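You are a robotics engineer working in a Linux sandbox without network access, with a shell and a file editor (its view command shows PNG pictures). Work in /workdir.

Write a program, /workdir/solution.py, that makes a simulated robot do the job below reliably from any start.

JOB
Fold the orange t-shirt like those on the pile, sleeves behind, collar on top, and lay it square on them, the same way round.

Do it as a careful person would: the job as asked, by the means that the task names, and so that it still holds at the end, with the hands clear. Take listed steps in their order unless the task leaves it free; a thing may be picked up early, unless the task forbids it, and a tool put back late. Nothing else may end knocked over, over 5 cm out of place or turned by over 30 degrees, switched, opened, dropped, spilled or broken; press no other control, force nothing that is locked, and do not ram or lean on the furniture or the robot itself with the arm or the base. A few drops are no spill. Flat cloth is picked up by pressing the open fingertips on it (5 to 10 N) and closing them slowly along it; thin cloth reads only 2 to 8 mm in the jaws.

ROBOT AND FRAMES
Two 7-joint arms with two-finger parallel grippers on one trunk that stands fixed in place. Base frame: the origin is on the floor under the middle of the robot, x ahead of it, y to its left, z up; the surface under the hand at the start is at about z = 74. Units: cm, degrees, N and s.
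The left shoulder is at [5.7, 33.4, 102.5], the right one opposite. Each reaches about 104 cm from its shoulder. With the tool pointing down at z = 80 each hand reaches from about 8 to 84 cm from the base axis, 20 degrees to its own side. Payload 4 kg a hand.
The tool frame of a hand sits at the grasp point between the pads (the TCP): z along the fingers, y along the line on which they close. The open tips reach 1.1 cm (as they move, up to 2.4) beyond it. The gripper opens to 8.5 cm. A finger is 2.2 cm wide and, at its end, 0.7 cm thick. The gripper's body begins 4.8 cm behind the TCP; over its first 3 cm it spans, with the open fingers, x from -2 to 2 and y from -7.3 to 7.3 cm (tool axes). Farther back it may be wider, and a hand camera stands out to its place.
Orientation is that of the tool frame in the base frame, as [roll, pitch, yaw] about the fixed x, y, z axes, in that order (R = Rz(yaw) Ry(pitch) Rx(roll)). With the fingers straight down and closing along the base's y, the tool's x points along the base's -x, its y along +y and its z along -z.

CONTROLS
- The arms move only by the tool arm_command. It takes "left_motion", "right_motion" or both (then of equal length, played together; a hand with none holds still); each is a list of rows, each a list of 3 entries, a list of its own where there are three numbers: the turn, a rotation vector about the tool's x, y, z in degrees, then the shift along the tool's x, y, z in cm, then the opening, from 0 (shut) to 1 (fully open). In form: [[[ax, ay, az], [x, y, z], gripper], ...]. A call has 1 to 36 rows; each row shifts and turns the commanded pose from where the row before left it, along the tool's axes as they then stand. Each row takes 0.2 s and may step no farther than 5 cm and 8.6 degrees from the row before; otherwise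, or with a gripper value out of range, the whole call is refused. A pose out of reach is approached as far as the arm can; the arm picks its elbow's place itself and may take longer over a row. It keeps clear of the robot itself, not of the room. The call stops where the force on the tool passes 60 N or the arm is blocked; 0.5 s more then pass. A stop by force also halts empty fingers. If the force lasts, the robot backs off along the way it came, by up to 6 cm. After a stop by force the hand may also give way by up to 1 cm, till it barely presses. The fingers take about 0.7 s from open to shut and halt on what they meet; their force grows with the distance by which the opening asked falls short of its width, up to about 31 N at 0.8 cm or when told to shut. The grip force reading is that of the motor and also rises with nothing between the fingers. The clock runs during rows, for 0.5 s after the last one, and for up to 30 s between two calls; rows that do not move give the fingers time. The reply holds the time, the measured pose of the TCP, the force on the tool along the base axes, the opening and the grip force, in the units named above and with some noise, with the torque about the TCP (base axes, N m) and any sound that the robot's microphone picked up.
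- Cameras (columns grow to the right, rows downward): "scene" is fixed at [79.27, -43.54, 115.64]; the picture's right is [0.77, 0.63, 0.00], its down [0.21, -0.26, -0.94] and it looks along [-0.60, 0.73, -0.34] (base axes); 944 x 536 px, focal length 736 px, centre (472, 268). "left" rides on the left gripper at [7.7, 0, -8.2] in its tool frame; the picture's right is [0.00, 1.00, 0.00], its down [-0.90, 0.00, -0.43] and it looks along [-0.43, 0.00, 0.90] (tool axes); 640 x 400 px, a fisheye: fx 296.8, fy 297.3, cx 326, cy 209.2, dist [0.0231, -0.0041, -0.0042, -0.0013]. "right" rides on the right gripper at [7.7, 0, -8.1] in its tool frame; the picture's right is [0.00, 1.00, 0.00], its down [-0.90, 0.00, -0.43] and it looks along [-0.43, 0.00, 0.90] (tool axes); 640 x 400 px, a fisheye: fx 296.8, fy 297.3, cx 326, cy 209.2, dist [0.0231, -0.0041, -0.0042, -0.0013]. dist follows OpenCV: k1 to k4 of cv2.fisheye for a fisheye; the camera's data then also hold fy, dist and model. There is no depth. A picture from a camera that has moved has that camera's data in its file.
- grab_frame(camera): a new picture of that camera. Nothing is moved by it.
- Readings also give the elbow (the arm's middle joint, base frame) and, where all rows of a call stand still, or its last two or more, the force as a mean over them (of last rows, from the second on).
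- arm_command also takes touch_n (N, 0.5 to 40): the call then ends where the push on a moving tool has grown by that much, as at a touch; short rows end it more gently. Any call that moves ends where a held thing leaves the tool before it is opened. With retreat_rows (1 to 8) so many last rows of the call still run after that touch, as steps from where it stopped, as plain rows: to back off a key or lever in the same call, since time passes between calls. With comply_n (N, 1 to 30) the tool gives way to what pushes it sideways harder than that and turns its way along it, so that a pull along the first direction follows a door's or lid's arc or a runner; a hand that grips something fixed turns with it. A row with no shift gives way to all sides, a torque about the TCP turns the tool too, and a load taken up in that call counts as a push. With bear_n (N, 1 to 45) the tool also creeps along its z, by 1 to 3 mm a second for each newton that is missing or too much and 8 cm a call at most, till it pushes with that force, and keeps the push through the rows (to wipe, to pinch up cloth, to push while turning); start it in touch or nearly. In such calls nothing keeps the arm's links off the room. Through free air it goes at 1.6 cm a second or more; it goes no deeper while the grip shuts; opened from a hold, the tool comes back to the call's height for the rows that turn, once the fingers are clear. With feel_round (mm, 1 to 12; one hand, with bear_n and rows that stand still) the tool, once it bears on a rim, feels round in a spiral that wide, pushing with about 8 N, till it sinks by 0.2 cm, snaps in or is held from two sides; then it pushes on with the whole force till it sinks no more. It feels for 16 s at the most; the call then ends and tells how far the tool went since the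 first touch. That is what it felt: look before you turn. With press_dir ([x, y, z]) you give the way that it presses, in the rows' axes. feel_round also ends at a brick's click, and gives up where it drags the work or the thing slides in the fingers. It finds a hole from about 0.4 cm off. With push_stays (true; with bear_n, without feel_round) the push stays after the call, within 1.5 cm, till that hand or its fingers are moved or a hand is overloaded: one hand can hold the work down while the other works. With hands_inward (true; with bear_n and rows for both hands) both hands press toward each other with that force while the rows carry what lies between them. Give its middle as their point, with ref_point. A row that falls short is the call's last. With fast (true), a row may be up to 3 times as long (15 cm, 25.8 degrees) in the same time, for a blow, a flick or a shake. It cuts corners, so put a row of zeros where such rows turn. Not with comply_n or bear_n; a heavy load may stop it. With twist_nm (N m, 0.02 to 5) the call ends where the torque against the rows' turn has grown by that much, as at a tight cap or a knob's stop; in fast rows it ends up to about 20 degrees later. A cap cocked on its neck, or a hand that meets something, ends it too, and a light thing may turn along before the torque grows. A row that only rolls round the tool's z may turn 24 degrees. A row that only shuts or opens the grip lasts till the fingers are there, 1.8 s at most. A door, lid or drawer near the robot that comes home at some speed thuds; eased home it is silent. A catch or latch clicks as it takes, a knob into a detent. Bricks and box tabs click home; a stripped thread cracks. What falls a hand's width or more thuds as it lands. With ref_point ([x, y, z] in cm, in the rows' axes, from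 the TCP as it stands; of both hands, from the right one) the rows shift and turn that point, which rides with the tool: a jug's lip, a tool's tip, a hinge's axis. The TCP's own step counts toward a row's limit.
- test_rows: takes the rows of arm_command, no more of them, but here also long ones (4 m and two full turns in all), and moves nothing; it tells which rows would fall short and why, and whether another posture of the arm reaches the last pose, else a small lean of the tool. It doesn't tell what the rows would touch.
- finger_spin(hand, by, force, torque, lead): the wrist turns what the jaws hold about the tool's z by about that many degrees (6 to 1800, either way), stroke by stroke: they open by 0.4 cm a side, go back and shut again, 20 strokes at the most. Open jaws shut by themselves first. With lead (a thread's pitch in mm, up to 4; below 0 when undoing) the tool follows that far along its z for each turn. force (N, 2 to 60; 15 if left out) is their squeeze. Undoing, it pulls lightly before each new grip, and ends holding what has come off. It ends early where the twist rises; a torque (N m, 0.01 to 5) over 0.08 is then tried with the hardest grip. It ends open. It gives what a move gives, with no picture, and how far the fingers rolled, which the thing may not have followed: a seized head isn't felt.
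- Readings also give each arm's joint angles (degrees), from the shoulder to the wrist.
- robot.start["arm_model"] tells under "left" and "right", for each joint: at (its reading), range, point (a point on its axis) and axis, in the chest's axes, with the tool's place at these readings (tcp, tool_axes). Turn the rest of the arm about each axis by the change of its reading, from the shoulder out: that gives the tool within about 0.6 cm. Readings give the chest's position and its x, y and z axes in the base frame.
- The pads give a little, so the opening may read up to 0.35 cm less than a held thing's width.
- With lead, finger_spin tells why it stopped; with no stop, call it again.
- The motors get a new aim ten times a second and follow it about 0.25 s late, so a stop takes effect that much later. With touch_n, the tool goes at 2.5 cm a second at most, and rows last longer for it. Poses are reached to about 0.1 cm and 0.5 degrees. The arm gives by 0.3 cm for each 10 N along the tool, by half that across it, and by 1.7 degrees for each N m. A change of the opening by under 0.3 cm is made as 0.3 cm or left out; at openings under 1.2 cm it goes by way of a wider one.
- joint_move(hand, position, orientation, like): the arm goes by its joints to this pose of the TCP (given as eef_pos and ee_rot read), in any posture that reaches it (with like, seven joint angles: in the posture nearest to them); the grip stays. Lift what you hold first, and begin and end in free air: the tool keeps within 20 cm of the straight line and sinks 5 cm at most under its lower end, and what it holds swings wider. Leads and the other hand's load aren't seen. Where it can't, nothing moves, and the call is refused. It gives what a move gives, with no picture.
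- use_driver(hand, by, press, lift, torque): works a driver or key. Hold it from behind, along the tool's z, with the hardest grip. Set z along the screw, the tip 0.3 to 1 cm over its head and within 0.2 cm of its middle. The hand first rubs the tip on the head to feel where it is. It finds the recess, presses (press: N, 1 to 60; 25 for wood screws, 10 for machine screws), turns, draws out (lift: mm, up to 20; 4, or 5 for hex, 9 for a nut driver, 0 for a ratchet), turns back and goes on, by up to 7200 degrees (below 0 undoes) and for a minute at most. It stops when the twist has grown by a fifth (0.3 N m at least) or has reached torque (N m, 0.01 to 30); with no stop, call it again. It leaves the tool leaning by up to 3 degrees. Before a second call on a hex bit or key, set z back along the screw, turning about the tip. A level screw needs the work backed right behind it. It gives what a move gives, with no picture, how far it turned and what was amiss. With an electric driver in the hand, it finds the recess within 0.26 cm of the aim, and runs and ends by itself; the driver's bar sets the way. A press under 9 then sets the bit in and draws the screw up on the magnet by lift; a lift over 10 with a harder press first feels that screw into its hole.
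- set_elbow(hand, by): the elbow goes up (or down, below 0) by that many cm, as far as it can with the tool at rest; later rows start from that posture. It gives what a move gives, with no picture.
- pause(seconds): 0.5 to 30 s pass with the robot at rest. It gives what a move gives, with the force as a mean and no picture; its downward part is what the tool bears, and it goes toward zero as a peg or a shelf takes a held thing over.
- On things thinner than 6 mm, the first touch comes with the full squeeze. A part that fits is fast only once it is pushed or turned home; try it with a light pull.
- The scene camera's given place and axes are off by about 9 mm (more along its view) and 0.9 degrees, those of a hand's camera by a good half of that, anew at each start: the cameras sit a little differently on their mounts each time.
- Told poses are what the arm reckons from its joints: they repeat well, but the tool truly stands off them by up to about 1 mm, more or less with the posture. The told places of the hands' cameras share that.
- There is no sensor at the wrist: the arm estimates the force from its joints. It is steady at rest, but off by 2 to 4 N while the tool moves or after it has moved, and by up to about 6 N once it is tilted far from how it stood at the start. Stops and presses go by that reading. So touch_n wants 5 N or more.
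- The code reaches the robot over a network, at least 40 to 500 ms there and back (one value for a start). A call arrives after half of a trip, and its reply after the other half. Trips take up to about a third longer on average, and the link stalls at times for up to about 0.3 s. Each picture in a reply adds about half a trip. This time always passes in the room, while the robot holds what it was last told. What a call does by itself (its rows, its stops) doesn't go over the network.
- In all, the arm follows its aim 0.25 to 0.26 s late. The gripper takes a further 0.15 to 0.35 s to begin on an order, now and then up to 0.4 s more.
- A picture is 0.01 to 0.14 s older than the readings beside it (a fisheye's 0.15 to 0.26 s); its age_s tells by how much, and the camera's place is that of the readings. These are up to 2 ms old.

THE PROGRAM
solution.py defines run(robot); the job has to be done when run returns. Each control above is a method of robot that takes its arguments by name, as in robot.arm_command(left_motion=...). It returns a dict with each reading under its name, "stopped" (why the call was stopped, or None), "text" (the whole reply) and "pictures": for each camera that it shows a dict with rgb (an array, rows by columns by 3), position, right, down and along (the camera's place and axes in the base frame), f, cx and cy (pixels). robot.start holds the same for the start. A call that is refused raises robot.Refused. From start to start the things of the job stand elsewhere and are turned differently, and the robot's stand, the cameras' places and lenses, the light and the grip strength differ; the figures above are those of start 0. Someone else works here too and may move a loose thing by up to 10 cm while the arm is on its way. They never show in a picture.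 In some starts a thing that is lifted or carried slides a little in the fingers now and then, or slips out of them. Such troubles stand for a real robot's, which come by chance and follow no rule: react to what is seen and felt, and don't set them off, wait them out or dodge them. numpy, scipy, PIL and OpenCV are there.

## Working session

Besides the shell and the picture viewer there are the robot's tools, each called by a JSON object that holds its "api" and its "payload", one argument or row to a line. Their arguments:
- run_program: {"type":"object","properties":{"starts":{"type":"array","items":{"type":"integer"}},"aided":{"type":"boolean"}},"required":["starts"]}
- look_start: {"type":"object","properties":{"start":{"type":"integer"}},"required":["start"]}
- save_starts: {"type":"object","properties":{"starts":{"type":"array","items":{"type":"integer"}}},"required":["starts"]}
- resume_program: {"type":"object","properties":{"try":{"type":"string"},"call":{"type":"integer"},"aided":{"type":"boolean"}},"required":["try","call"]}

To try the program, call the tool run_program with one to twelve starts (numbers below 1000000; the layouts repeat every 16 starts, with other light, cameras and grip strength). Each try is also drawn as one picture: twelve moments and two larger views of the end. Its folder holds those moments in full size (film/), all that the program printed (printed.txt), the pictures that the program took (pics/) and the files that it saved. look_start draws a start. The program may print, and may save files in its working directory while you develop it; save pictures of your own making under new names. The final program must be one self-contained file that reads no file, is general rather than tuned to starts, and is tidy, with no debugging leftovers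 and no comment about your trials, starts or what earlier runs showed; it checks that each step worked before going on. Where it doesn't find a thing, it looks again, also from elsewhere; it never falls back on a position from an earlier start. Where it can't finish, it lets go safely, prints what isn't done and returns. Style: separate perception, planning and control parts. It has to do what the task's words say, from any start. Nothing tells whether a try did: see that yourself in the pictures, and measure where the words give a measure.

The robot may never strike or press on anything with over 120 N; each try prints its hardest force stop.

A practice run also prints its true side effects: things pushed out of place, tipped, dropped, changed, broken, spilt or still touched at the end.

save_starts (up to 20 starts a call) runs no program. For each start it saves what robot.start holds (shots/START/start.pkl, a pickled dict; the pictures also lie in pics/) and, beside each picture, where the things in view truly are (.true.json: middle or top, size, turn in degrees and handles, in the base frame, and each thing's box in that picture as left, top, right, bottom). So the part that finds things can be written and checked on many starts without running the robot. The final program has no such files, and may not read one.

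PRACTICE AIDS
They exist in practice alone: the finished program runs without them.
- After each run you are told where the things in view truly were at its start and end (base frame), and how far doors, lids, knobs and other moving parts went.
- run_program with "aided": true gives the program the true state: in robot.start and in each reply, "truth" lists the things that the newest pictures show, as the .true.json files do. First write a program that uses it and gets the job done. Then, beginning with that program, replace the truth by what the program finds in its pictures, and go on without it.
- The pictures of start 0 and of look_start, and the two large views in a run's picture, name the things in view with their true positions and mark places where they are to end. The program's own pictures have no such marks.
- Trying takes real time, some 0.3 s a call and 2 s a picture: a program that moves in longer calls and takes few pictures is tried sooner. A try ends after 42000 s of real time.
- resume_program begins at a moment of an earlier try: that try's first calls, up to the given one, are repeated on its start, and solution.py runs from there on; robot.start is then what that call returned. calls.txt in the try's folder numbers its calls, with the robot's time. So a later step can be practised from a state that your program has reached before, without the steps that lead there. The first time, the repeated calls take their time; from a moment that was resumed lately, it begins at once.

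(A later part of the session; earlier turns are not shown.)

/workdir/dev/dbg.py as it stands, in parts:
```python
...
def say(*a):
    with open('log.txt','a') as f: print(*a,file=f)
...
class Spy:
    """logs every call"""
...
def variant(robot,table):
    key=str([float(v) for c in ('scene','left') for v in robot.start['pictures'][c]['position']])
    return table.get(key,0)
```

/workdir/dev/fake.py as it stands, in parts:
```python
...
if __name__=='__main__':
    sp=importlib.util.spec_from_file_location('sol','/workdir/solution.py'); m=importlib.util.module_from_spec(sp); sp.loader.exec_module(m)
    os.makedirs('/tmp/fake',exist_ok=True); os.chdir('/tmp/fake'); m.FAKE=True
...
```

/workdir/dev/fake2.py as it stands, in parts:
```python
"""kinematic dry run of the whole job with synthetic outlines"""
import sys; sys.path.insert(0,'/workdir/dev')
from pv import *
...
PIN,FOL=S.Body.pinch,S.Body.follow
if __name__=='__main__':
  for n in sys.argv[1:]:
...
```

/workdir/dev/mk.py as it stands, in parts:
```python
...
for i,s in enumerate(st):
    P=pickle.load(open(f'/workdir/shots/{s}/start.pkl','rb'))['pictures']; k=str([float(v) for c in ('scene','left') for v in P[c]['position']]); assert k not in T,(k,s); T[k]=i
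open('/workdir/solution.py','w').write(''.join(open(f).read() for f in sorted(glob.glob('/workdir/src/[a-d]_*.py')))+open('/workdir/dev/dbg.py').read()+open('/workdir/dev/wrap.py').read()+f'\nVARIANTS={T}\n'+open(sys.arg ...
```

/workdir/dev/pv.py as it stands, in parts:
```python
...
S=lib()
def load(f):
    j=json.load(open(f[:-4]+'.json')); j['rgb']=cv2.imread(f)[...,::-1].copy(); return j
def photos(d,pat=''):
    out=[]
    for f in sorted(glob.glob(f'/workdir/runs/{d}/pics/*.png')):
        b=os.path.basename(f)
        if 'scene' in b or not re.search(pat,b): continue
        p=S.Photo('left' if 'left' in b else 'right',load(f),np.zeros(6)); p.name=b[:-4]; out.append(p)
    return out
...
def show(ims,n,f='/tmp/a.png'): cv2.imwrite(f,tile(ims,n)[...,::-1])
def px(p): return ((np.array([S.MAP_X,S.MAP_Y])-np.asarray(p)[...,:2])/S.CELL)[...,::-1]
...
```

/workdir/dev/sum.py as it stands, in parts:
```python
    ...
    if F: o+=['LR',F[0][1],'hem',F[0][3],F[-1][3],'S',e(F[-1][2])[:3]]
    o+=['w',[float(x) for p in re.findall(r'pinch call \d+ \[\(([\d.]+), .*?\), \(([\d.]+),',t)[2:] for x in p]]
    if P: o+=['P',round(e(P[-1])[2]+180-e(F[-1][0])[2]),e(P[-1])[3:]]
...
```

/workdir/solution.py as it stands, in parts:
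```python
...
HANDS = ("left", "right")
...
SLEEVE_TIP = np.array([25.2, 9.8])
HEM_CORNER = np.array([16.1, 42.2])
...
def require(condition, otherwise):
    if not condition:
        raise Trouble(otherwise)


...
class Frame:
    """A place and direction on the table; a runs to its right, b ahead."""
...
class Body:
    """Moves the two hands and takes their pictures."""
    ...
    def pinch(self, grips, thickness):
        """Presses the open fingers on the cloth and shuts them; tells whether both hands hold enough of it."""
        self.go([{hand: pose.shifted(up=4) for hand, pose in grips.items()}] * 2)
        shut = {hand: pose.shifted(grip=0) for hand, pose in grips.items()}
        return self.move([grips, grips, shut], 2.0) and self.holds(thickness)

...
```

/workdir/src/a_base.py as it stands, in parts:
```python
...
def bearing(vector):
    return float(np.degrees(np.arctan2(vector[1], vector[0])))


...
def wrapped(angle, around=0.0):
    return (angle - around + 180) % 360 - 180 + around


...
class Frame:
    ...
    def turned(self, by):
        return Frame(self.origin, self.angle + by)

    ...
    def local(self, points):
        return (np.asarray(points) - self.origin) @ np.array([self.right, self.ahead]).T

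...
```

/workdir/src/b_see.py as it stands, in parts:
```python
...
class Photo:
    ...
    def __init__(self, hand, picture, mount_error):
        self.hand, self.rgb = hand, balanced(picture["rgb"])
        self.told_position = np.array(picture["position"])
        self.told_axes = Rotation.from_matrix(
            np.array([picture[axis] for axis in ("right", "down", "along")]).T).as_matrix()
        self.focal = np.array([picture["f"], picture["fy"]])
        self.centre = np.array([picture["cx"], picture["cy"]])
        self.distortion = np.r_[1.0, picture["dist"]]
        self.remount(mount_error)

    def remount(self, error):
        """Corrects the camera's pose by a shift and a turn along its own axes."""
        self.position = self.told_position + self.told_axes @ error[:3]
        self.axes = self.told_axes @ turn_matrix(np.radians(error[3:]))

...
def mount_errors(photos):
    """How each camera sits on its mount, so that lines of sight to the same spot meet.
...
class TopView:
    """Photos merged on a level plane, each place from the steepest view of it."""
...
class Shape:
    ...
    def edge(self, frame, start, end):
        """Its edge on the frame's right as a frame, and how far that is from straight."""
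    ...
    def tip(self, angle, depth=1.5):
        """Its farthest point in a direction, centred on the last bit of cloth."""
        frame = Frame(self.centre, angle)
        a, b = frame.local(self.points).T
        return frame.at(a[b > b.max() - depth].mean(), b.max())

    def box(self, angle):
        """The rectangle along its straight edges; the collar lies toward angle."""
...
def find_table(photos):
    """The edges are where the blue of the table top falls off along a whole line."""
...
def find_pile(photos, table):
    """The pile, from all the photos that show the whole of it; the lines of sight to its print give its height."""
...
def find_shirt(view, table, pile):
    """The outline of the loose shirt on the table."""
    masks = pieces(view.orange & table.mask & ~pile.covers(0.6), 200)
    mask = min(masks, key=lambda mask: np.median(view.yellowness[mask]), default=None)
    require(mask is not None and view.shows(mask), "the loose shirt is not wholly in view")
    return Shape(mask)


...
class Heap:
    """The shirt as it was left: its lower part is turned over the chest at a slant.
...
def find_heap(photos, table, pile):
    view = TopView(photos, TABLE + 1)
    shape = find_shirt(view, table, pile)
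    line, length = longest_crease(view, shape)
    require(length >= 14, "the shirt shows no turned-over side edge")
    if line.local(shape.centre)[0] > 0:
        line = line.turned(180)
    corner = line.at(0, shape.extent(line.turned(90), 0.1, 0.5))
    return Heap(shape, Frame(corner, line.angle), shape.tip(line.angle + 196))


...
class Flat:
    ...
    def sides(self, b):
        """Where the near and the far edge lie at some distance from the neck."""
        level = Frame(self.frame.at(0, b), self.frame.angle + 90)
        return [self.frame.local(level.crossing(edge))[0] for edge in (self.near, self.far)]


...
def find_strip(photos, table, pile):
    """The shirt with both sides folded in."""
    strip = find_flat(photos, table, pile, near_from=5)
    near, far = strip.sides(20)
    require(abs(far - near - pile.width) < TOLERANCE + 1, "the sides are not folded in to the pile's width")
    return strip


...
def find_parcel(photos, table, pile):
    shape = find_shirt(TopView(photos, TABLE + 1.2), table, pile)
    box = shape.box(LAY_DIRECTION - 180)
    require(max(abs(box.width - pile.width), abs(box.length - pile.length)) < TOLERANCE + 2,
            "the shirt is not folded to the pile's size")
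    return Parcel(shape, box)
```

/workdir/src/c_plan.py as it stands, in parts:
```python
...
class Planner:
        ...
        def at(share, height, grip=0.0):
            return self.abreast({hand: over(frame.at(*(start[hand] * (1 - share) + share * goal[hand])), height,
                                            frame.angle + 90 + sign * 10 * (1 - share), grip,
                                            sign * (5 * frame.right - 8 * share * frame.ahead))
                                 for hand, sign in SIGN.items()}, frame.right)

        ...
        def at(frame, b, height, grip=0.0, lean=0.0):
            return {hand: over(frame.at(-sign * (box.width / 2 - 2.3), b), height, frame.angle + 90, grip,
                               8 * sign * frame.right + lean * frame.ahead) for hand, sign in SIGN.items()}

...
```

View /tmp/d.png

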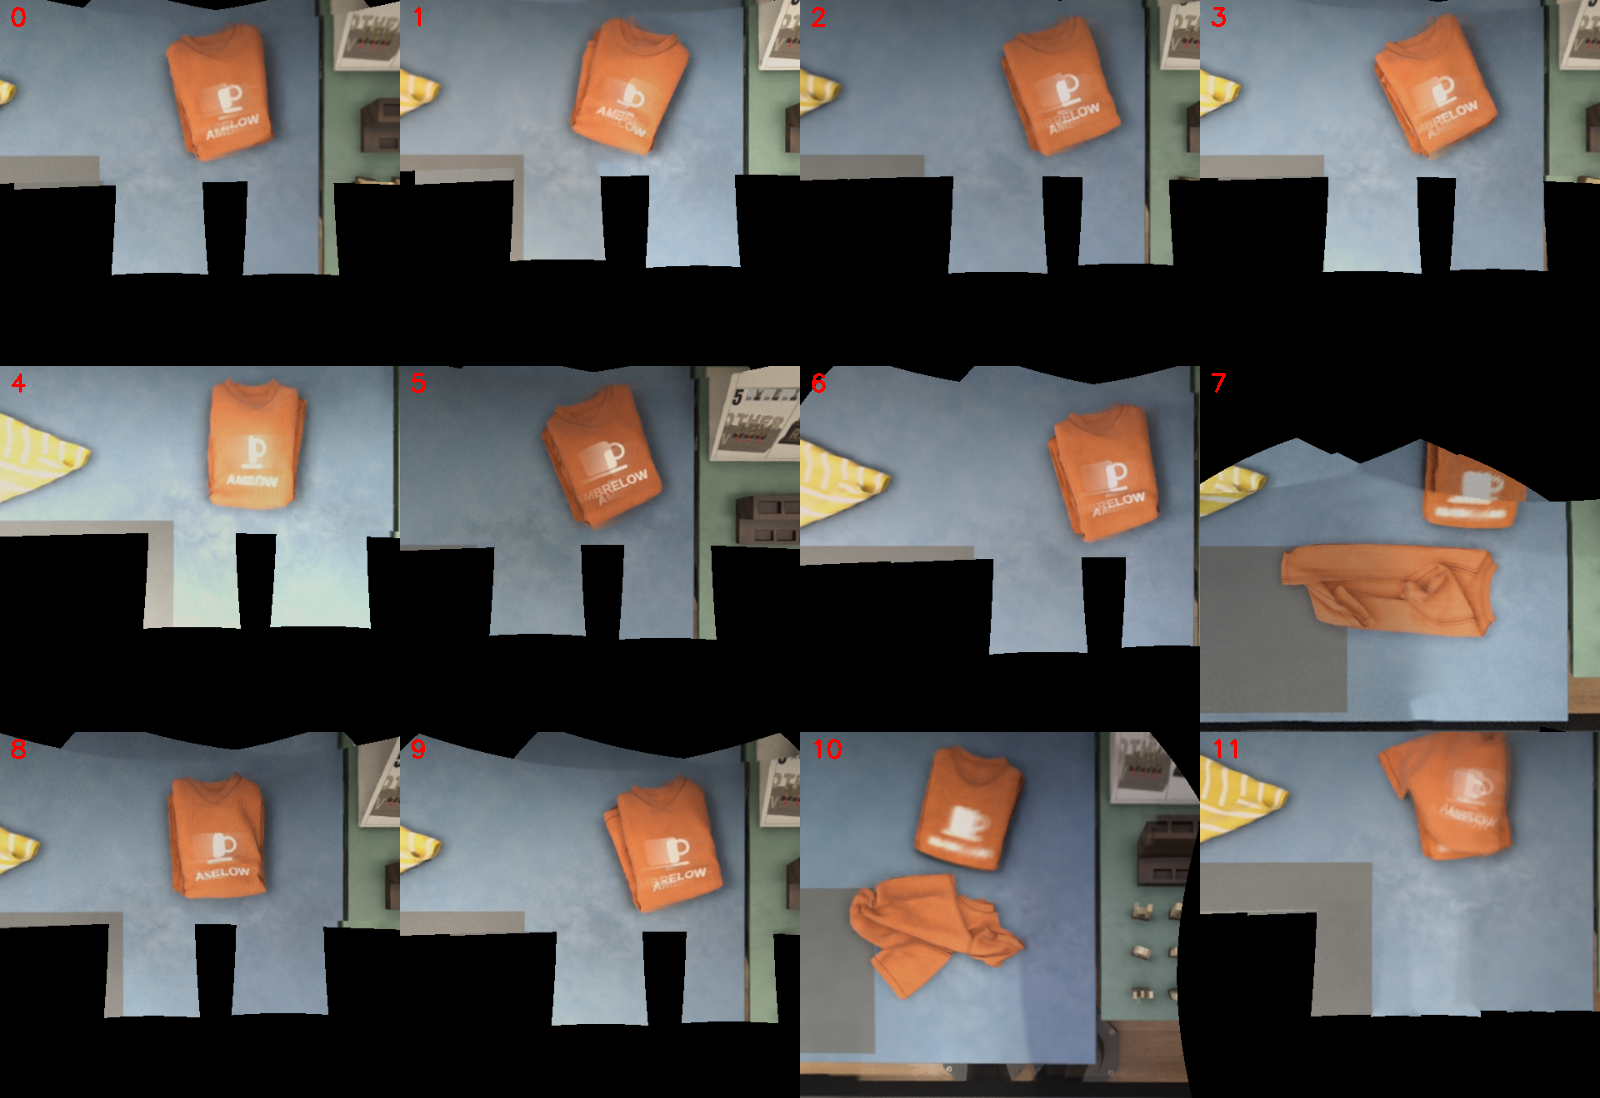

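View /tmp/b.png

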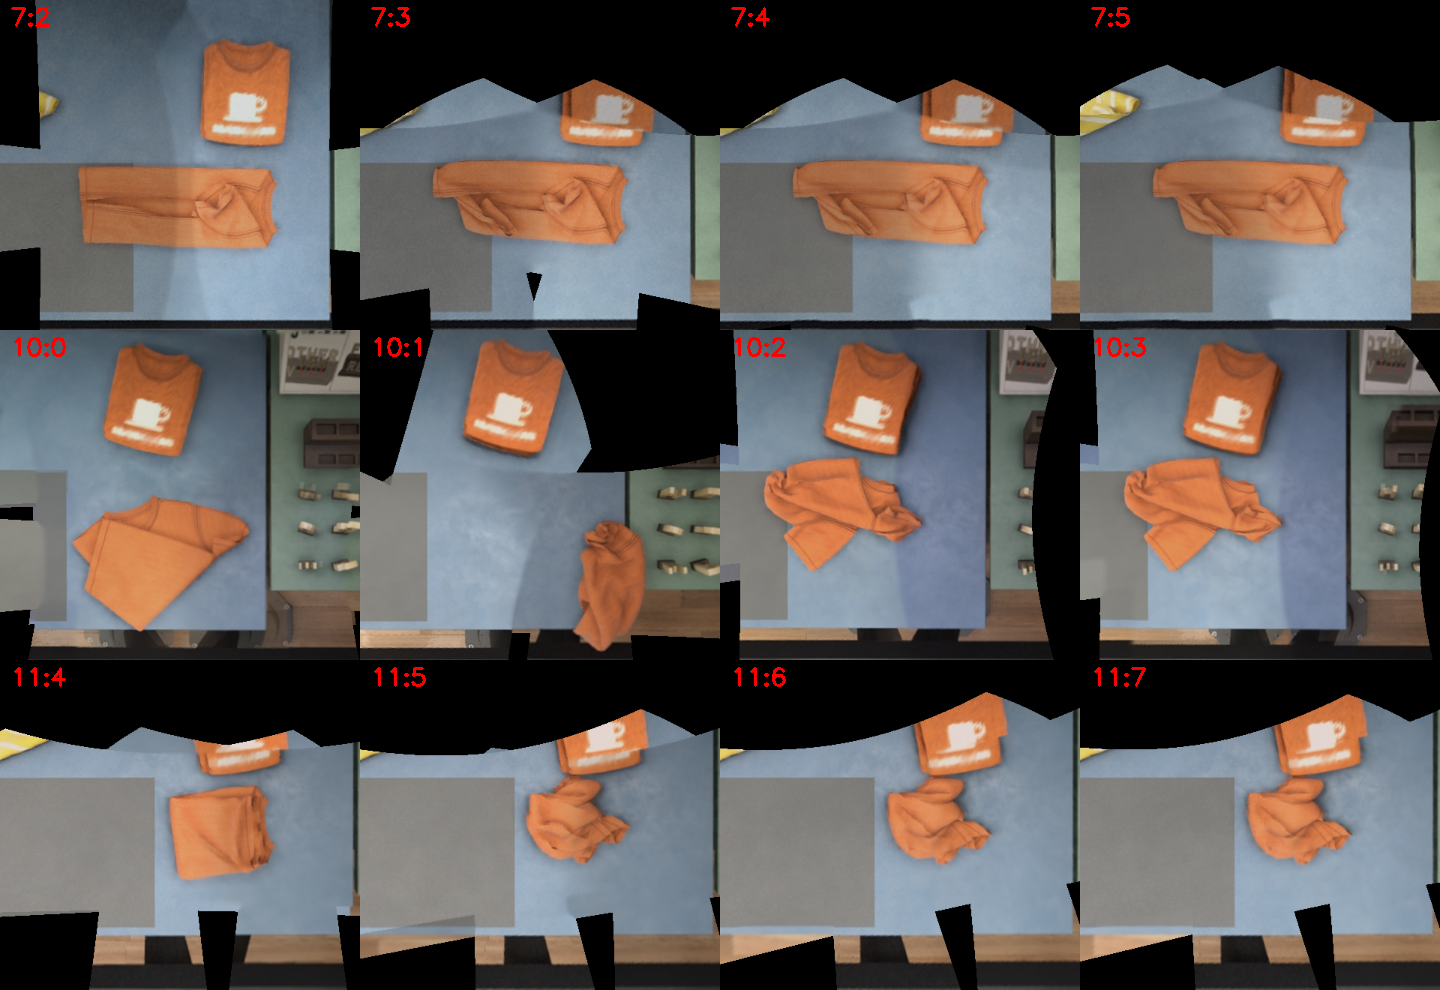

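```bash
cd /workdir && cat > dev/feat.py <<'E'
import sys; sys.path.insert(0,'/workdir/dev')
from pv import *
import ast
from multiprocessing import Pool
HAND={'025':dict(zip((1008,2017,3010,4003,5012,6005,7014,8007,9016,10009,11018,12011),(-1.4,-.1,-.4,-.4,2.3,.9,-.2,.5,.2,-.2,1.5,-1.))),'026':{0:-.6,1:1.7,2:.4,3:-.2,4:-2.2,5:.35,6:1.2,8:-.4,9:2.2}}
def parcel(ph,tb,pile):
    sh=S.find_shirt(S.TopView(ph,75.2),tb,pile); b=sh.box(-90); f=b.frame; w,l=b.width/2,b.length/2
    r,rr=sh.edge(f,-l+2,l-4); le,lr=sh.edge(f.turned(180),-l+4,l-2); ft,fr=sh.edge(f.turned(-90),-w+3,w-3)
    low=S.find_shirt(S.TopView(ph,74.4),tb,pile); a,bb=f.local(low.points).T; tips=[]
    for s in (-1,1):
        o=(a*s>2)&(a*s<9); k=o&(bb>bb[o].max()-.4); tips.append([a[k].mean(),bb[o].max()])
    tips=np.array(tips)
    return dict(ang=f.angle+90,near=r.angle-f.angle,far=le.angle-180-f.angle,foot=ft.angle+90-f.angle,tipb=tips[1,1]-tips[0,1],tipa=tips[:,0].mean(),fill=sh.area/b.width/b.length,rough=max(rr,lr,fr),w=b.width,l=b.length)
def one(d):
    run,n=d.split('_start'); n=int(n); P=[p for p in photos(d) if not p.name.startswith('000')]
    m=S.mount_errors(P[:6]); [p.remount(m[p.hand]) for p in P]; tb=S.find_table(P[:6]); pile=S.find_pile(P[:6],tb); g=lambda i:P[2*i:2*i+2]; o=dict(d=d)
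    h=S.find_heap(P[:6],tb,pile); o.update(harea=h.shape.area,hspan=np.linalg.norm(h.hem.origin-h.sleeve),hb=S.wrapped(S.bearing(h.hem.origin-h.sleeve)-h.hem.angle))
    if d=='026_start10':
        h=S.find_heap(g(4),tb,pile); print('bad heap',h.shape.area,np.linalg.norm(h.hem.origin-h.sleeve),S.wrapped(S.bearing(h.hem.origin-h.sleeve)-h.hem.angle))
    if d=='026_start11':
        for i in (11,13,15,17):
            try: print('bad parcel',i,{k:round(float(v),2) for k,v in parcel(g(i),tb,pile).items()})
            except Exception as e: print(i,e)
    try:
        if run in HAND: o['N']=HAND[run][n]
        else:
            t=open(f'/workdir/runs/{d}/log.txt').read(); o['N']=float(re.search(r'RESULT.* neck \[(.*?),',t).group(1)); w=re.findall(r'pinch call \d+ \[\(([\d.]+), .*?\), \(([\d.]+),',t); o['dw']=float(w[-1][0])-float(w[-1][1]); o['dwh']=float(w[-2][0])-float(w[-2][1])
        o.update(parcel(g(len(P)//2-3),tb,pile)); o['head']=S.wrapped(pile.frame.angle); o['px']=pile.frame.origin[0]
        if len(P)==24:
            s=S.find_strip(g(6),tb,pile); o.update(s4=np.mean(s.sides(4)),s21=np.mean(s.sides(21)),hem=s.hem.angle-s.frame.angle-90,P=o['ang']-s.frame.angle+90,sang=s.frame.angle-90)
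    except Exception as e: o['err']=repr(e)
    return o
if __name__=='__main__':
    ds=sorted(os.path.basename(d) for d in glob.glob('/workdir/runs/02[2-6]_*'))
    with Pool(6) as p: R=p.map(one,ds)
    pickle.dump(R,open('/tmp/feat.pkl','wb'))
    for k in ('harea','hspan','hb','fill','rough','w','l','near','far','foot','tipb','tipa','ang','P','sang','s4','s21','hem','dw','dwh','head','px'):
        v=np.array([(r[k],r.get('N',np.nan)) for r in R if k in r]); u=v[np.isfinite(v[:,1])]
        print(f'{k:6} n{len(v)} min {v[:,0].min():.2f} mean {v[:,0].mean():.2f} max {v[:,0].max():.2f} sd {v[:,0].std():.2f} corr {np.corrcoef(u.T)[0,1]:.2f}')
E
OMP_NUM_THREADS=1 python3 dev/feat.py
```

```text
bad parcel 11 {'ang': 10.35, 'near': -7.53, 'far': -2.43, 'foot': 13.2, 'tipb': 4.61, 'tipa': -1.54, 'fill': 0.76, 'rough': 3.3, 'w': 16.4, 'l': 21.74}
bad parcel 13 {'ang': 10.49, 'near': -3.86, 'far': 4.51, 'foot': 7.13, 'tipb': 3.94, 'tipa': -0.83, 'fill': 0.81, 'rough': 1.9, 'w': 16.18, 'l': 21.43}
bad parcel 15 {'ang': 11.29, 'near': -0.75, 'far': 5.71, 'foot': 7.44, 'tipb': 3.76, 'tipa': -0.68, 'fill': 0.8, 'rough': 2.13, 'w': 16.4, 'l': 21.27}
bad parcel 17 {'ang': 11.09, 'near': -7.96, 'far': 5.14, 'foot': 7.27, 'tipb': 3.8, 'tipa': -0.7, 'fill': 0.8, 'rough': 1.89, 'w': 16.42, 'l': 21.31}
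bad heap 250.0 24.340114782210705 -4.055874217498825
harea  n60 min 664.25 mean 670.68 max 678.75 sd 3.49 corr -0.10
hspan  n60 min 32.41 mean 32.68 max 33.10 sd 0.14 corr -0.22
hb     n60 min 11.41 mean 11.95 max 12.39 sd 0.21 corr -0.13
fill   n56 min 0.93 mean 0.95 max 0.97 sd 0.01 corr -0.04
rough  n56 min 0.16 mean 0.40 max 1.26 sd 0.24 corr 0.12
w      n56 min 17.33 mean 18.51 max 19.89 sd 0.62 corr 0.24
l      n56 min 21.10 mean 21.66 max 22.75 sd 0.36 corr 0.08
near   n56 min -6.83 mean -0.34 max 2.40 sd 1.87 corr -0.08
far    n56 min -2.42 mean 0.91 max 9.16 sd 1.88 corr 0.31
foot   n56 min -2.95 mean -0.62 max 8.16 sd 1.58 corr -0.29
tipb   n56 min -0.79 mean -0.10 max 0.43 sd 0.26 corr 0.37
tipa   n56 min -1.05 mean 0.01 max 0.98 sd 0.45 corr -0.42
ang    n56 min 0.46 mean 5.50 max 13.30 sd 2.58 corr 0.29
P      n47 min -0.04 mean 6.00 max 11.97 sd 2.57 corr 0.45
sang   n47 min -4.70 mean -0.51 max 1.91 sd 0.98 corr -0.06
s4     n47 min -0.86 mean -0.07 max 0.68 sd 0.36 corr -0.44
s21    n47 min -0.84 mean 0.13 max 0.74 sd 0.30 corr -0.40
hem    n47 min 1.72 mean 4.73 max 7.19 sd 1.45 corr 0.32
dw     n35 min -0.18 mean 0.03 max 0.20 sd 0.08 corr -0.15
dwh    n35 min -0.18 mean 0.05 max 0.36 sd 0.11 corr -0.21
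head   n56 min -24.23 mean 7.14 max 25.42 sd 14.32 corr -0.20
px     n56 min 67.00 mean 71.03 max 76.30 sd 2.68 corr 0.09
```

```bash
cd /workdir && python3 - <<'E'
import pickle,numpy as np,itertools
R=[r for r in pickle.load(open('/tmp/feat.pkl','rb')) if 'N' in r and 'fill' in r]
def fit(keys,R):
    R=[r for r in R if all(k in r for k in keys)]; X=np.array([[1]+[r[k] for k in keys] for r in R]); y=np.array([r['N'] for r in R])
    c=np.linalg.lstsq(X,y,rcond=None)[0]; h=np.diag(X@np.linalg.pinv(X)); loo=(y-X@c)/(1-h)
    return round(float(np.sqrt((loo**2).mean())),2),round(float(y.std()),2),len(y),keys,c.round(2).tolist(),round(float(np.abs(loo).max()),1)
K=['near','far','foot','tipb','tipa','ang','w','head']
for n in (1,2,3,4):
    for o in sorted(fit(k,R) for k in itertools.combinations(K,n))[:3]: print(o)
print()
K+=['P','s4','s21','hem']; R2=[r for r in R if 'P' in r]
for n in (2,3,4):
    for o in sorted(fit(k,R2) for k in itertools.combinations(K,n))[:2]: print(o)
print()
for r in sorted(R,key=lambda r:-abs(r['N']))[:12]: print(r['d'],{k:round(float(r[k]),1) for k in ('N','near','far','foot','tipb','tipa','ang','w','head')})
E
```

```text
(0.85, 0.91, 56, ('tipa',), [0.19, -0.83], 2.4)
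(0.87, 0.91, 56, ('tipb',), [0.32, 1.31], 2.3)
(0.9, 0.91, 56, ('ang',), [-0.37, 0.1], 2.4)
(0.8, 0.91, 56, ('foot', 'ang'), [-1.08, -0.32, 0.19], 2.2)
(0.83, 0.91, 56, ('tipa', 'ang'), [-0.28, -0.77, 0.09], 2.5)
(0.83, 0.91, 56, ('tipb', 'ang'), [-0.32, 1.45, 0.12], 2.3)
(0.76, 0.91, 56, ('foot', 'tipb', 'ang'), [-0.93, -0.27, 1.09, 0.19], 2.2)
(0.79, 0.91, 56, ('foot', 'tipa', 'ang'), [-0.92, -0.28, -0.59, 0.17], 2.4)
(0.8, 0.91, 56, ('foot', 'ang', 'w'), [-7.51, -0.33, 0.19, 0.35], 2.3)
(0.76, 0.91, 56, ('foot', 'tipb', 'ang', 'w'), [-6.08, -0.28, 0.96, 0.19, 0.28], 2.2)
(0.78, 0.91, 56, ('foot', 'tipb', 'ang', 'head'), [-0.92, -0.27, 1.09, 0.19, -0.0], 2.2)
(0.79, 0.91, 56, ('foot', 'tipb', 'tipa', 'ang'), [-0.9, -0.26, 0.69, -0.34, 0.18], 2.2)

(0.68, 0.87, 47, ('tipb', 'ang'), [-0.65, 1.77, 0.18], 2.1)
(0.69, 0.87, 47, ('tipb', 'P'), [-0.66, 1.73, 0.17], 2.0)
(0.64, 0.87, 47, ('foot', 'tipb', 'ang'), [-0.98, -0.26, 1.51, 0.2], 1.8)
(0.66, 0.87, 47, ('foot', 'tipa', 'ang'), [-0.99, -0.34, -0.77, 0.17], 2.1)
(0.62, 0.87, 47, ('foot', 'tipb', 'ang', 'w'), [-6.94, -0.31, 1.31, 0.2, 0.32], 1.7)
(0.62, 0.87, 47, ('foot', 'tipb', 'w', 'P'), [-8.85, -0.26, 1.26, 0.42, 0.18], 1.7)

025_start5012 {'N': 2.3, 'near': -0.2, 'far': 2.3, 'foot': -2.0, 'tipb': -0.0, 'tipa': 0.3, 'ang': 5.2, 'w': 18.7, 'head': -4.8}
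024_start10 {'N': 2.2, 'near': -0.2, 'far': 2.8, 'foot': -2.7, 'tipb': 0.0, 'tipa': 0.0, 'ang': 10.2, 'w': 18.7, 'head': -13.6}
026_start4 {'N': -2.2, 'near': -1.0, 'far': 1.0, 'foot': 0.1, 'tipb': -0.2, 'tipa': 0.0, 'ang': 5.6, 'w': 18.6, 'head': -4.7}
026_start9 {'N': 2.2, 'near': -0.8, 'far': 2.5, 'foot': -1.7, 'tipb': 0.2, 'tipa': 0.1, 'ang': 6.5, 'w': 19.7, 'head': 18.7}
026_start1 {'N': 1.7, 'near': 1.6, 'far': 0.4, 'foot': -3.0, 'tipb': -0.2, 'tipa': -0.5, 'ang': 3.6, 'w': 18.2, 'head': -15.9}
023_start6 {'N': 1.6, 'near': -2.5, 'far': 2.0, 'foot': 0.2, 'tipb': 0.4, 'tipa': -1.0, 'ang': 9.5, 'w': 19.2, 'head': 16.0}
024_start4 {'N': 1.5, 'near': -0.5, 'far': 2.0, 'foot': -1.2, 'tipb': -0.1, 'tipa': -0.2, 'ang': 6.0, 'w': 18.2, 'head': -4.8}
025_start11018 {'N': 1.5, 'near': -1.1, 'far': 1.4, 'foot': -0.4, 'tipb': -0.3, 'tipa': -0.1, 'ang': 8.9, 'w': 19.1, 'head': -13.8}
025_start1008 {'N': -1.4, 'near': 1.9, 'far': -2.3, 'foot': 0.4, 'tipb': -0.4, 'tipa': 1.0, 'ang': 5.9, 'w': 18.0, 'head': 11.5}
022_start9 {'N': -1.3, 'near': 0.0, 'far': -0.1, 'foot': 0.1, 'tipb': -0.2, 'tipa': 0.2, 'ang': 1.5, 'w': 18.9, 'head': 18.7}
026_start6 {'N': 1.2, 'near': 1.0, 'far': 0.8, 'foot': -1.8, 'tipb': -0.0, 'tipa': 0.2, 'ang': 3.9, 'w': 17.9, 'head': 16.0}
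024_start8 {'N': 1.1, 'near': -0.8, 'far': 2.6, 'foot': -1.6, 'tipb': 0.1, 'tipa': -0.7, 'ang': 5.7, 'w': 18.7, 'head': 3.7}
```

```bash
cd /workdir && python3 - <<'E'
import pickle,numpy as np,itertools
from scipy import stats
R=[r for r in pickle.load(open('/tmp/feat.pkl','rb')) if 'N' in r and 'fill' in r and r['d'] not in ('026_start4','026_start8')]
for r in R: r['ff']=r['far']-r['foot']
for k in ('ff','far','foot','near','tipb','tipa','ang'): print(k,round(stats.spearmanr([r[k] for r in R],[r['N'] for r in R])[0],2),end='; ')
print(); print(' '.join(f"{r['ff']:.1f}:{r['N']:.1f}" for r in sorted(R,key=lambda r:r['ff'])))
def fit(keys,R):
    X=np.array([[1]+[r[k] for k in keys] for r in R]); y=np.array([r['N'] for r in R])
    c=np.linalg.lstsq(X,y,rcond=None)[0]; h=np.diag(X@np.linalg.pinv(X)); loo=(y-X@c)/(1-h)
    return round(float(np.sqrt((loo**2).mean())),2),round(float(y.std()),2),len(y),keys,c.round(2).tolist(),round(float(np.abs(loo).max()),1)
print([ (r['d'],round(r['rough'],1),round(r['far'],1),round(r['foot'],1),r['N']) for r in R if r['far']>4 or r['foot']>2])
R=[r for r in R if r['far']<5 and r['foot']<4]
for n in (1,2,3):
    for o in sorted(fit(k,R) for k in itertools.combinations(['ff','near','far','foot','tipb','tipa','ang','w','head'],n))[:3]: print(o)
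E
python3 - <<'E'
import sys; sys.path.insert(0,'/workdir/dev')
from pv import *
ims=[]
for d in ('025_start5012','024_start10','025_start11018','025_start1008','025_start7014','025_start2017'):
    P=[p for p in photos(d) if not p.name.startswith('000')]; m=S.mount_errors(P[:6]); [p.remount(m[p.hand]) for p in P]; tb=S.find_table(P[:6]); pile=S.find_pile(P[:6],tb)
    s=S.find_strip(P[12:14],tb,pile); q=S.find_parcel(P[18:20],tb,pile); im=(S.TopView(P[18:20],75.2).rgb*.9).clip(0,255).astype(np.uint8); c=q.box.frame.origin; k=2.6
    o=px(c+[14,16]).round(); im=cv2.warpAffine(im,np.array([[k,0,-k*o[0]],[0,k,-k*o[1]]]),(int(32*6*k),int(28*6*k)),flags=cv2.INTER_CUBIC)
    n4,f4=s.sides(0); n2,f2=s.sides(21.5)
    for L,col in ((q.box.corners,(0,255,0)),(s.frame.at(np.array([n4,f4,f2,n2]),np.array([0,0,21.5,21.5])),(0,0,255))): cv2.polylines(im,[((px(L)-o)*k).round().astype(np.int32)],True,col,1)
    cv2.putText(im,d,(5,18),0,.55,(255,0,0),2); ims.append(im)
show(ims,3)
E
```

```text
ff 0.46; far 0.43; foot -0.27; near -0.21; tipb 0.44; tipa -0.48; ang 0.27; 
-2.7:-1.4 -2.5:-1.0 -2.0:-0.3 -1.6:-0.3 -1.6:-0.8 -1.5:-0.4 -0.7:0.2 -0.5:0.9 -0.4:0.4 -0.4:-0.1 -0.3:-0.4 -0.3:-1.3 -0.0:0.2 0.1:1.0 0.2:0.3 0.3:0.2 0.4:-0.2 0.4:-0.4 0.5:-0.2 1.0:0.3 1.2:-1.0 1.3:-0.7 1.4:0.2 1.5:0.2 1.7:1.5 1.9:1.6 1.9:-0.3 2.0:0.2 2.1:0.3 2.1:0.2 2.2:-0.6 2.3:-0.1 2.3:-0.5 2.5:-0.0 2.5:-0.2 2.6:1.2 2.8:0.1 2.8:0.5 3.0:-0.4 3.0:0.5 3.0:0.9 3.1:0.5 3.1:-0.4 3.3:1.5 3.3:1.7 3.6:1.0 4.1:2.2 4.2:0.3 4.2:1.1 4.3:2.3 5.2:1.0 5.3:-0.3 5.5:2.2 11.9:-0.6
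[('022_start4', np.float64(0.7), np.float64(4.3), np.float64(-0.9), 1.0), ('022_start6', np.float64(0.8), np.float64(9.2), np.float64(-2.8), -0.6)]
(0.73, 0.86, 53, ('ff',), [-0.14, 0.25], 1.6)
(0.76, 0.86, 53, ('far',), [0.01, 0.3], 1.7)
(0.8, 0.86, 53, ('tipa',), [0.24, -0.8], 2.4)
(0.59, 0.86, 53, ('ff', 'ang'), [-1.14, 0.28, 0.18], 1.4)
(0.69, 0.86, 53, ('far', 'ang'), [-0.77, 0.31, 0.14], 1.9)
(0.71, 0.86, 53, ('foot', 'ang'), [-1.06, -0.43, 0.18], 1.6)
(0.6, 0.86, 53, ('far', 'foot', 'ang'), [-1.19, 0.26, -0.34, 0.18], 1.4)
(0.6, 0.86, 53, ('ff', 'ang', 'w'), [-3.13, 0.28, 0.17, 0.11], 1.4)
(0.6, 0.86, 53, ('ff', 'far', 'ang'), [-1.19, 0.34, -0.08, 0.18], 1.4)
```

View /tmp/a.png

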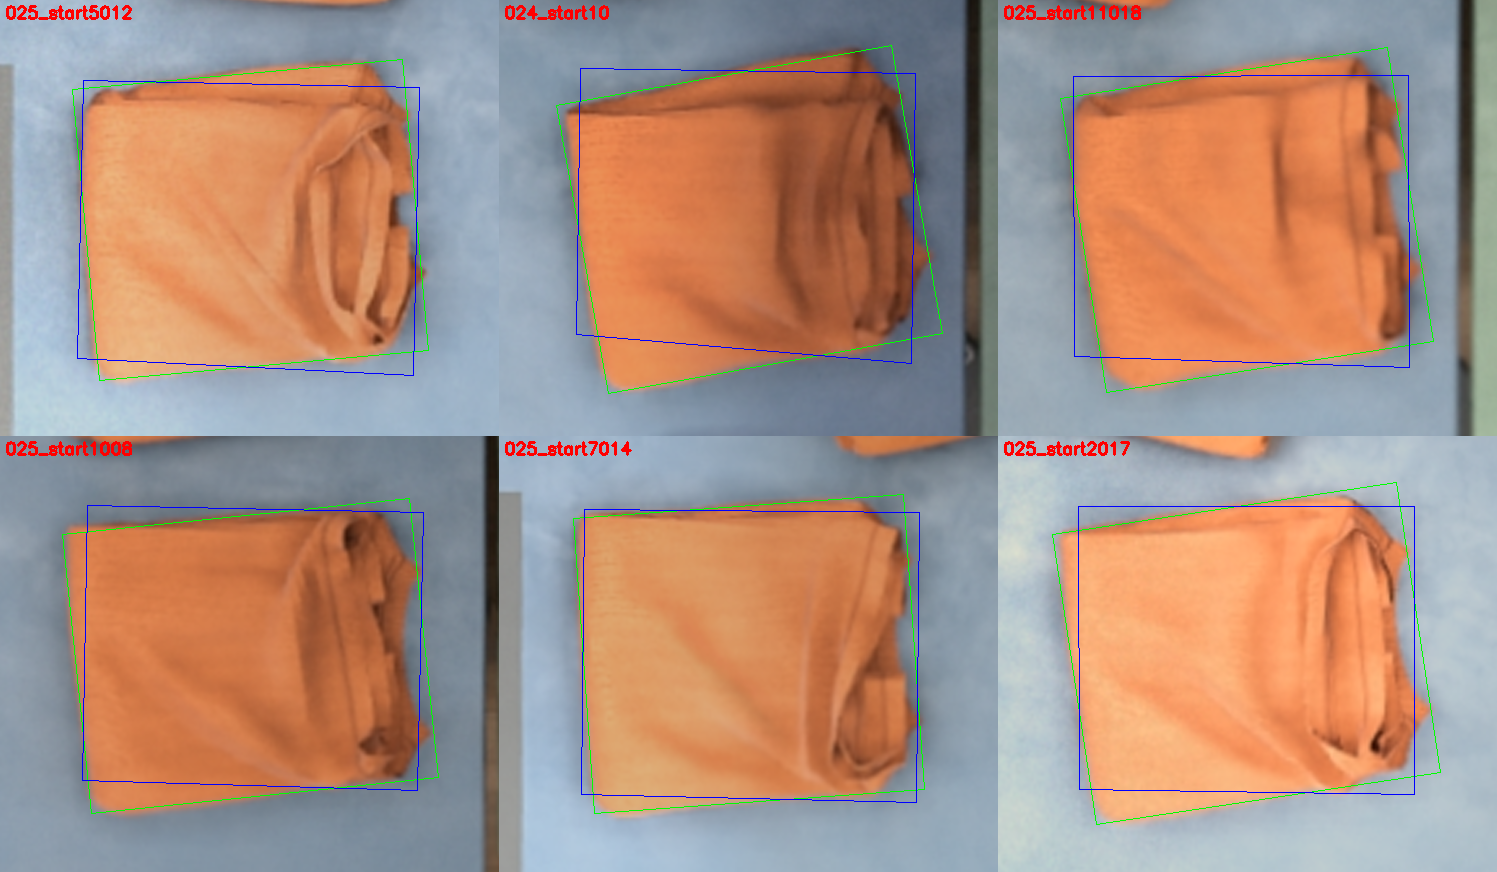

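```bash
cd /workdir && python3 - <<'E'
def sub(f,a,b):
    t=open(f).read()
    if b in t: return
    assert t.count(a)==1,(f,a,t.count(a)); open(f,'w').write(t.replace(a,b))
B='src/b_see.py'
sub(B,'''    return Heap(shape, Frame(corner, line.angle), shape.tip(line.angle + 196))
''','''    sleeve = shape.tip(line.angle + 196)
    require(abs(np.linalg.norm(corner - sleeve) - np.linalg.norm(HEM_CORNER - SLEEVE_TIP)) < 4,
            "the shirt's side does not lie stretched out from the hem to the sleeve")
    return Heap(shape, Frame(corner, line.angle), sleeve)
''')
sub(B,'''            "the shirt is not folded to the pile's size")
''','''            "the shirt is not folded to the pile's size")
    require(shape.area > 0.86 * box.width * box.length, "the folded shirt is not square")
''')
E
cat src/[a-d]_*.py > /tmp/final_checked.py
python3 - <<'E'
import pickle,numpy as np
R=[r for r in pickle.load(open('/tmp/feat.pkl','rb')) if 'P' in r and r['far']<5]
for y,f in (('P',lambda r:r['P']),('far_abs',lambda r:r['P']+r['far']),('foot_abs',lambda r:r['P']+r['foot']),('ff',lambda r:r['far']-r['foot'])):
    X=np.array([[1,r['s4']-r['s21'],r['s21'],r['hem']] for r in R]); v=np.array([f(r) for r in R]); c=np.linalg.lstsq(X,v,rcond=None)[0]
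    print(y,'const, s4-s21, s21, hem',c.round(2),'sd',v.std().round(2),'->',(v-X@c).std().round(2))
E
cat > dev/tune.py <<'E'

def r1(*v): return np.round(np.hstack(v),1).tolist()
_run=run
def run(robot):
    V=variant(robot,VARIANTS); setup(V); R=Spy(robot); pinch=Body.pinch
    def pinch2(b,g,th):
        ok=pinch(b,g,th); say('pinch',ok,[b.reading[h+'_width'] for h in HANDS]); return ok
    Body.pinch=pinch2
    try:
        _run(R); p=R.truth['pile']; t=R.truth['shirt']; f=Frame(np.array(p['centre'][:2]),p['yaw']+90)
        say('RESULT neck',r1(f.local(t['neck'][:2])),'corners',[r1(f.local(c[:2])) for c in t['corners']],'own',[r1(f.local(c[:2])) for c in t['own_corners']],'top',t['top_z'])
    except Exception:
        import traceback; say(traceback.format_exc())
E
cat > dev/mk2.py <<'E'
"""mk2.py variant.py starts... : a tuning build; variant.py gives SUBS (text replacements) and SETUP (source of setup(V))"""
import sys,pickle,glob
g={}; exec(open(sys.argv[1]).read(),g); T={}
for i,s in enumerate(sys.argv[2:]):
    P=pickle.load(open(f'/workdir/shots/{s}/start.pkl','rb'))['pictures']; T[str([float(v) for c in ('scene','left') for v in P[c]['position']])]=i
t=''.join(open(f).read() for f in sorted(glob.glob('/workdir/src/[a-d]_*.py')))
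for a,b in g['SUBS']: assert t.count(a)==1,a; t=t.replace(a,b)
open('/workdir/solution.py','w').write(t+open('/workdir/dev/dbg.py').read()+f'\nVARIANTS={T}\n'+g['SETUP']+open('/workdir/dev/tune.py').read())
E
cat > dev/y1.py <<'E'
SUBS=[("np.array([np.mean(strip.sides(4)) - sign * apart, end - 0.4 * sign * slant])","np.array([start[hand][0] + DELTA, end - KEEP / 2 * sign * slant])")]
SETUP='''
def setup(V):
    global DELTA,KEEP
    DELTA,KEEP=[(0.2,.8),(1.0,.8),(0.2,.2),(1.0,.2)][(V+V//4)%4]; say('V',DELTA,KEEP)
'''
E
python3 dev/mk2.py dev/y1.py 1 4 5 6 8 9 10 11 12 13 14 15 && python3 -B -c "import solution; print('ok')"
```

```text
P const, s4-s21, s21, hem [ 3.9  -6.81 -1.82  0.2 ] sd 2.58 -> 2.12
far_abs const, s4-s21, s21, hem [ 6.27 -4.23 -4.1   0.05] sd 2.89 -> 2.48
foot_abs const, s4-s21, s21, hem [ 2.79 -6.24 -0.5   0.27] sd 2.88 -> 2.59
ff const, s4-s21, s21, hem [ 3.48  2.01 -3.6  -0.22] sd 2.09 -> 1.89
ok
```

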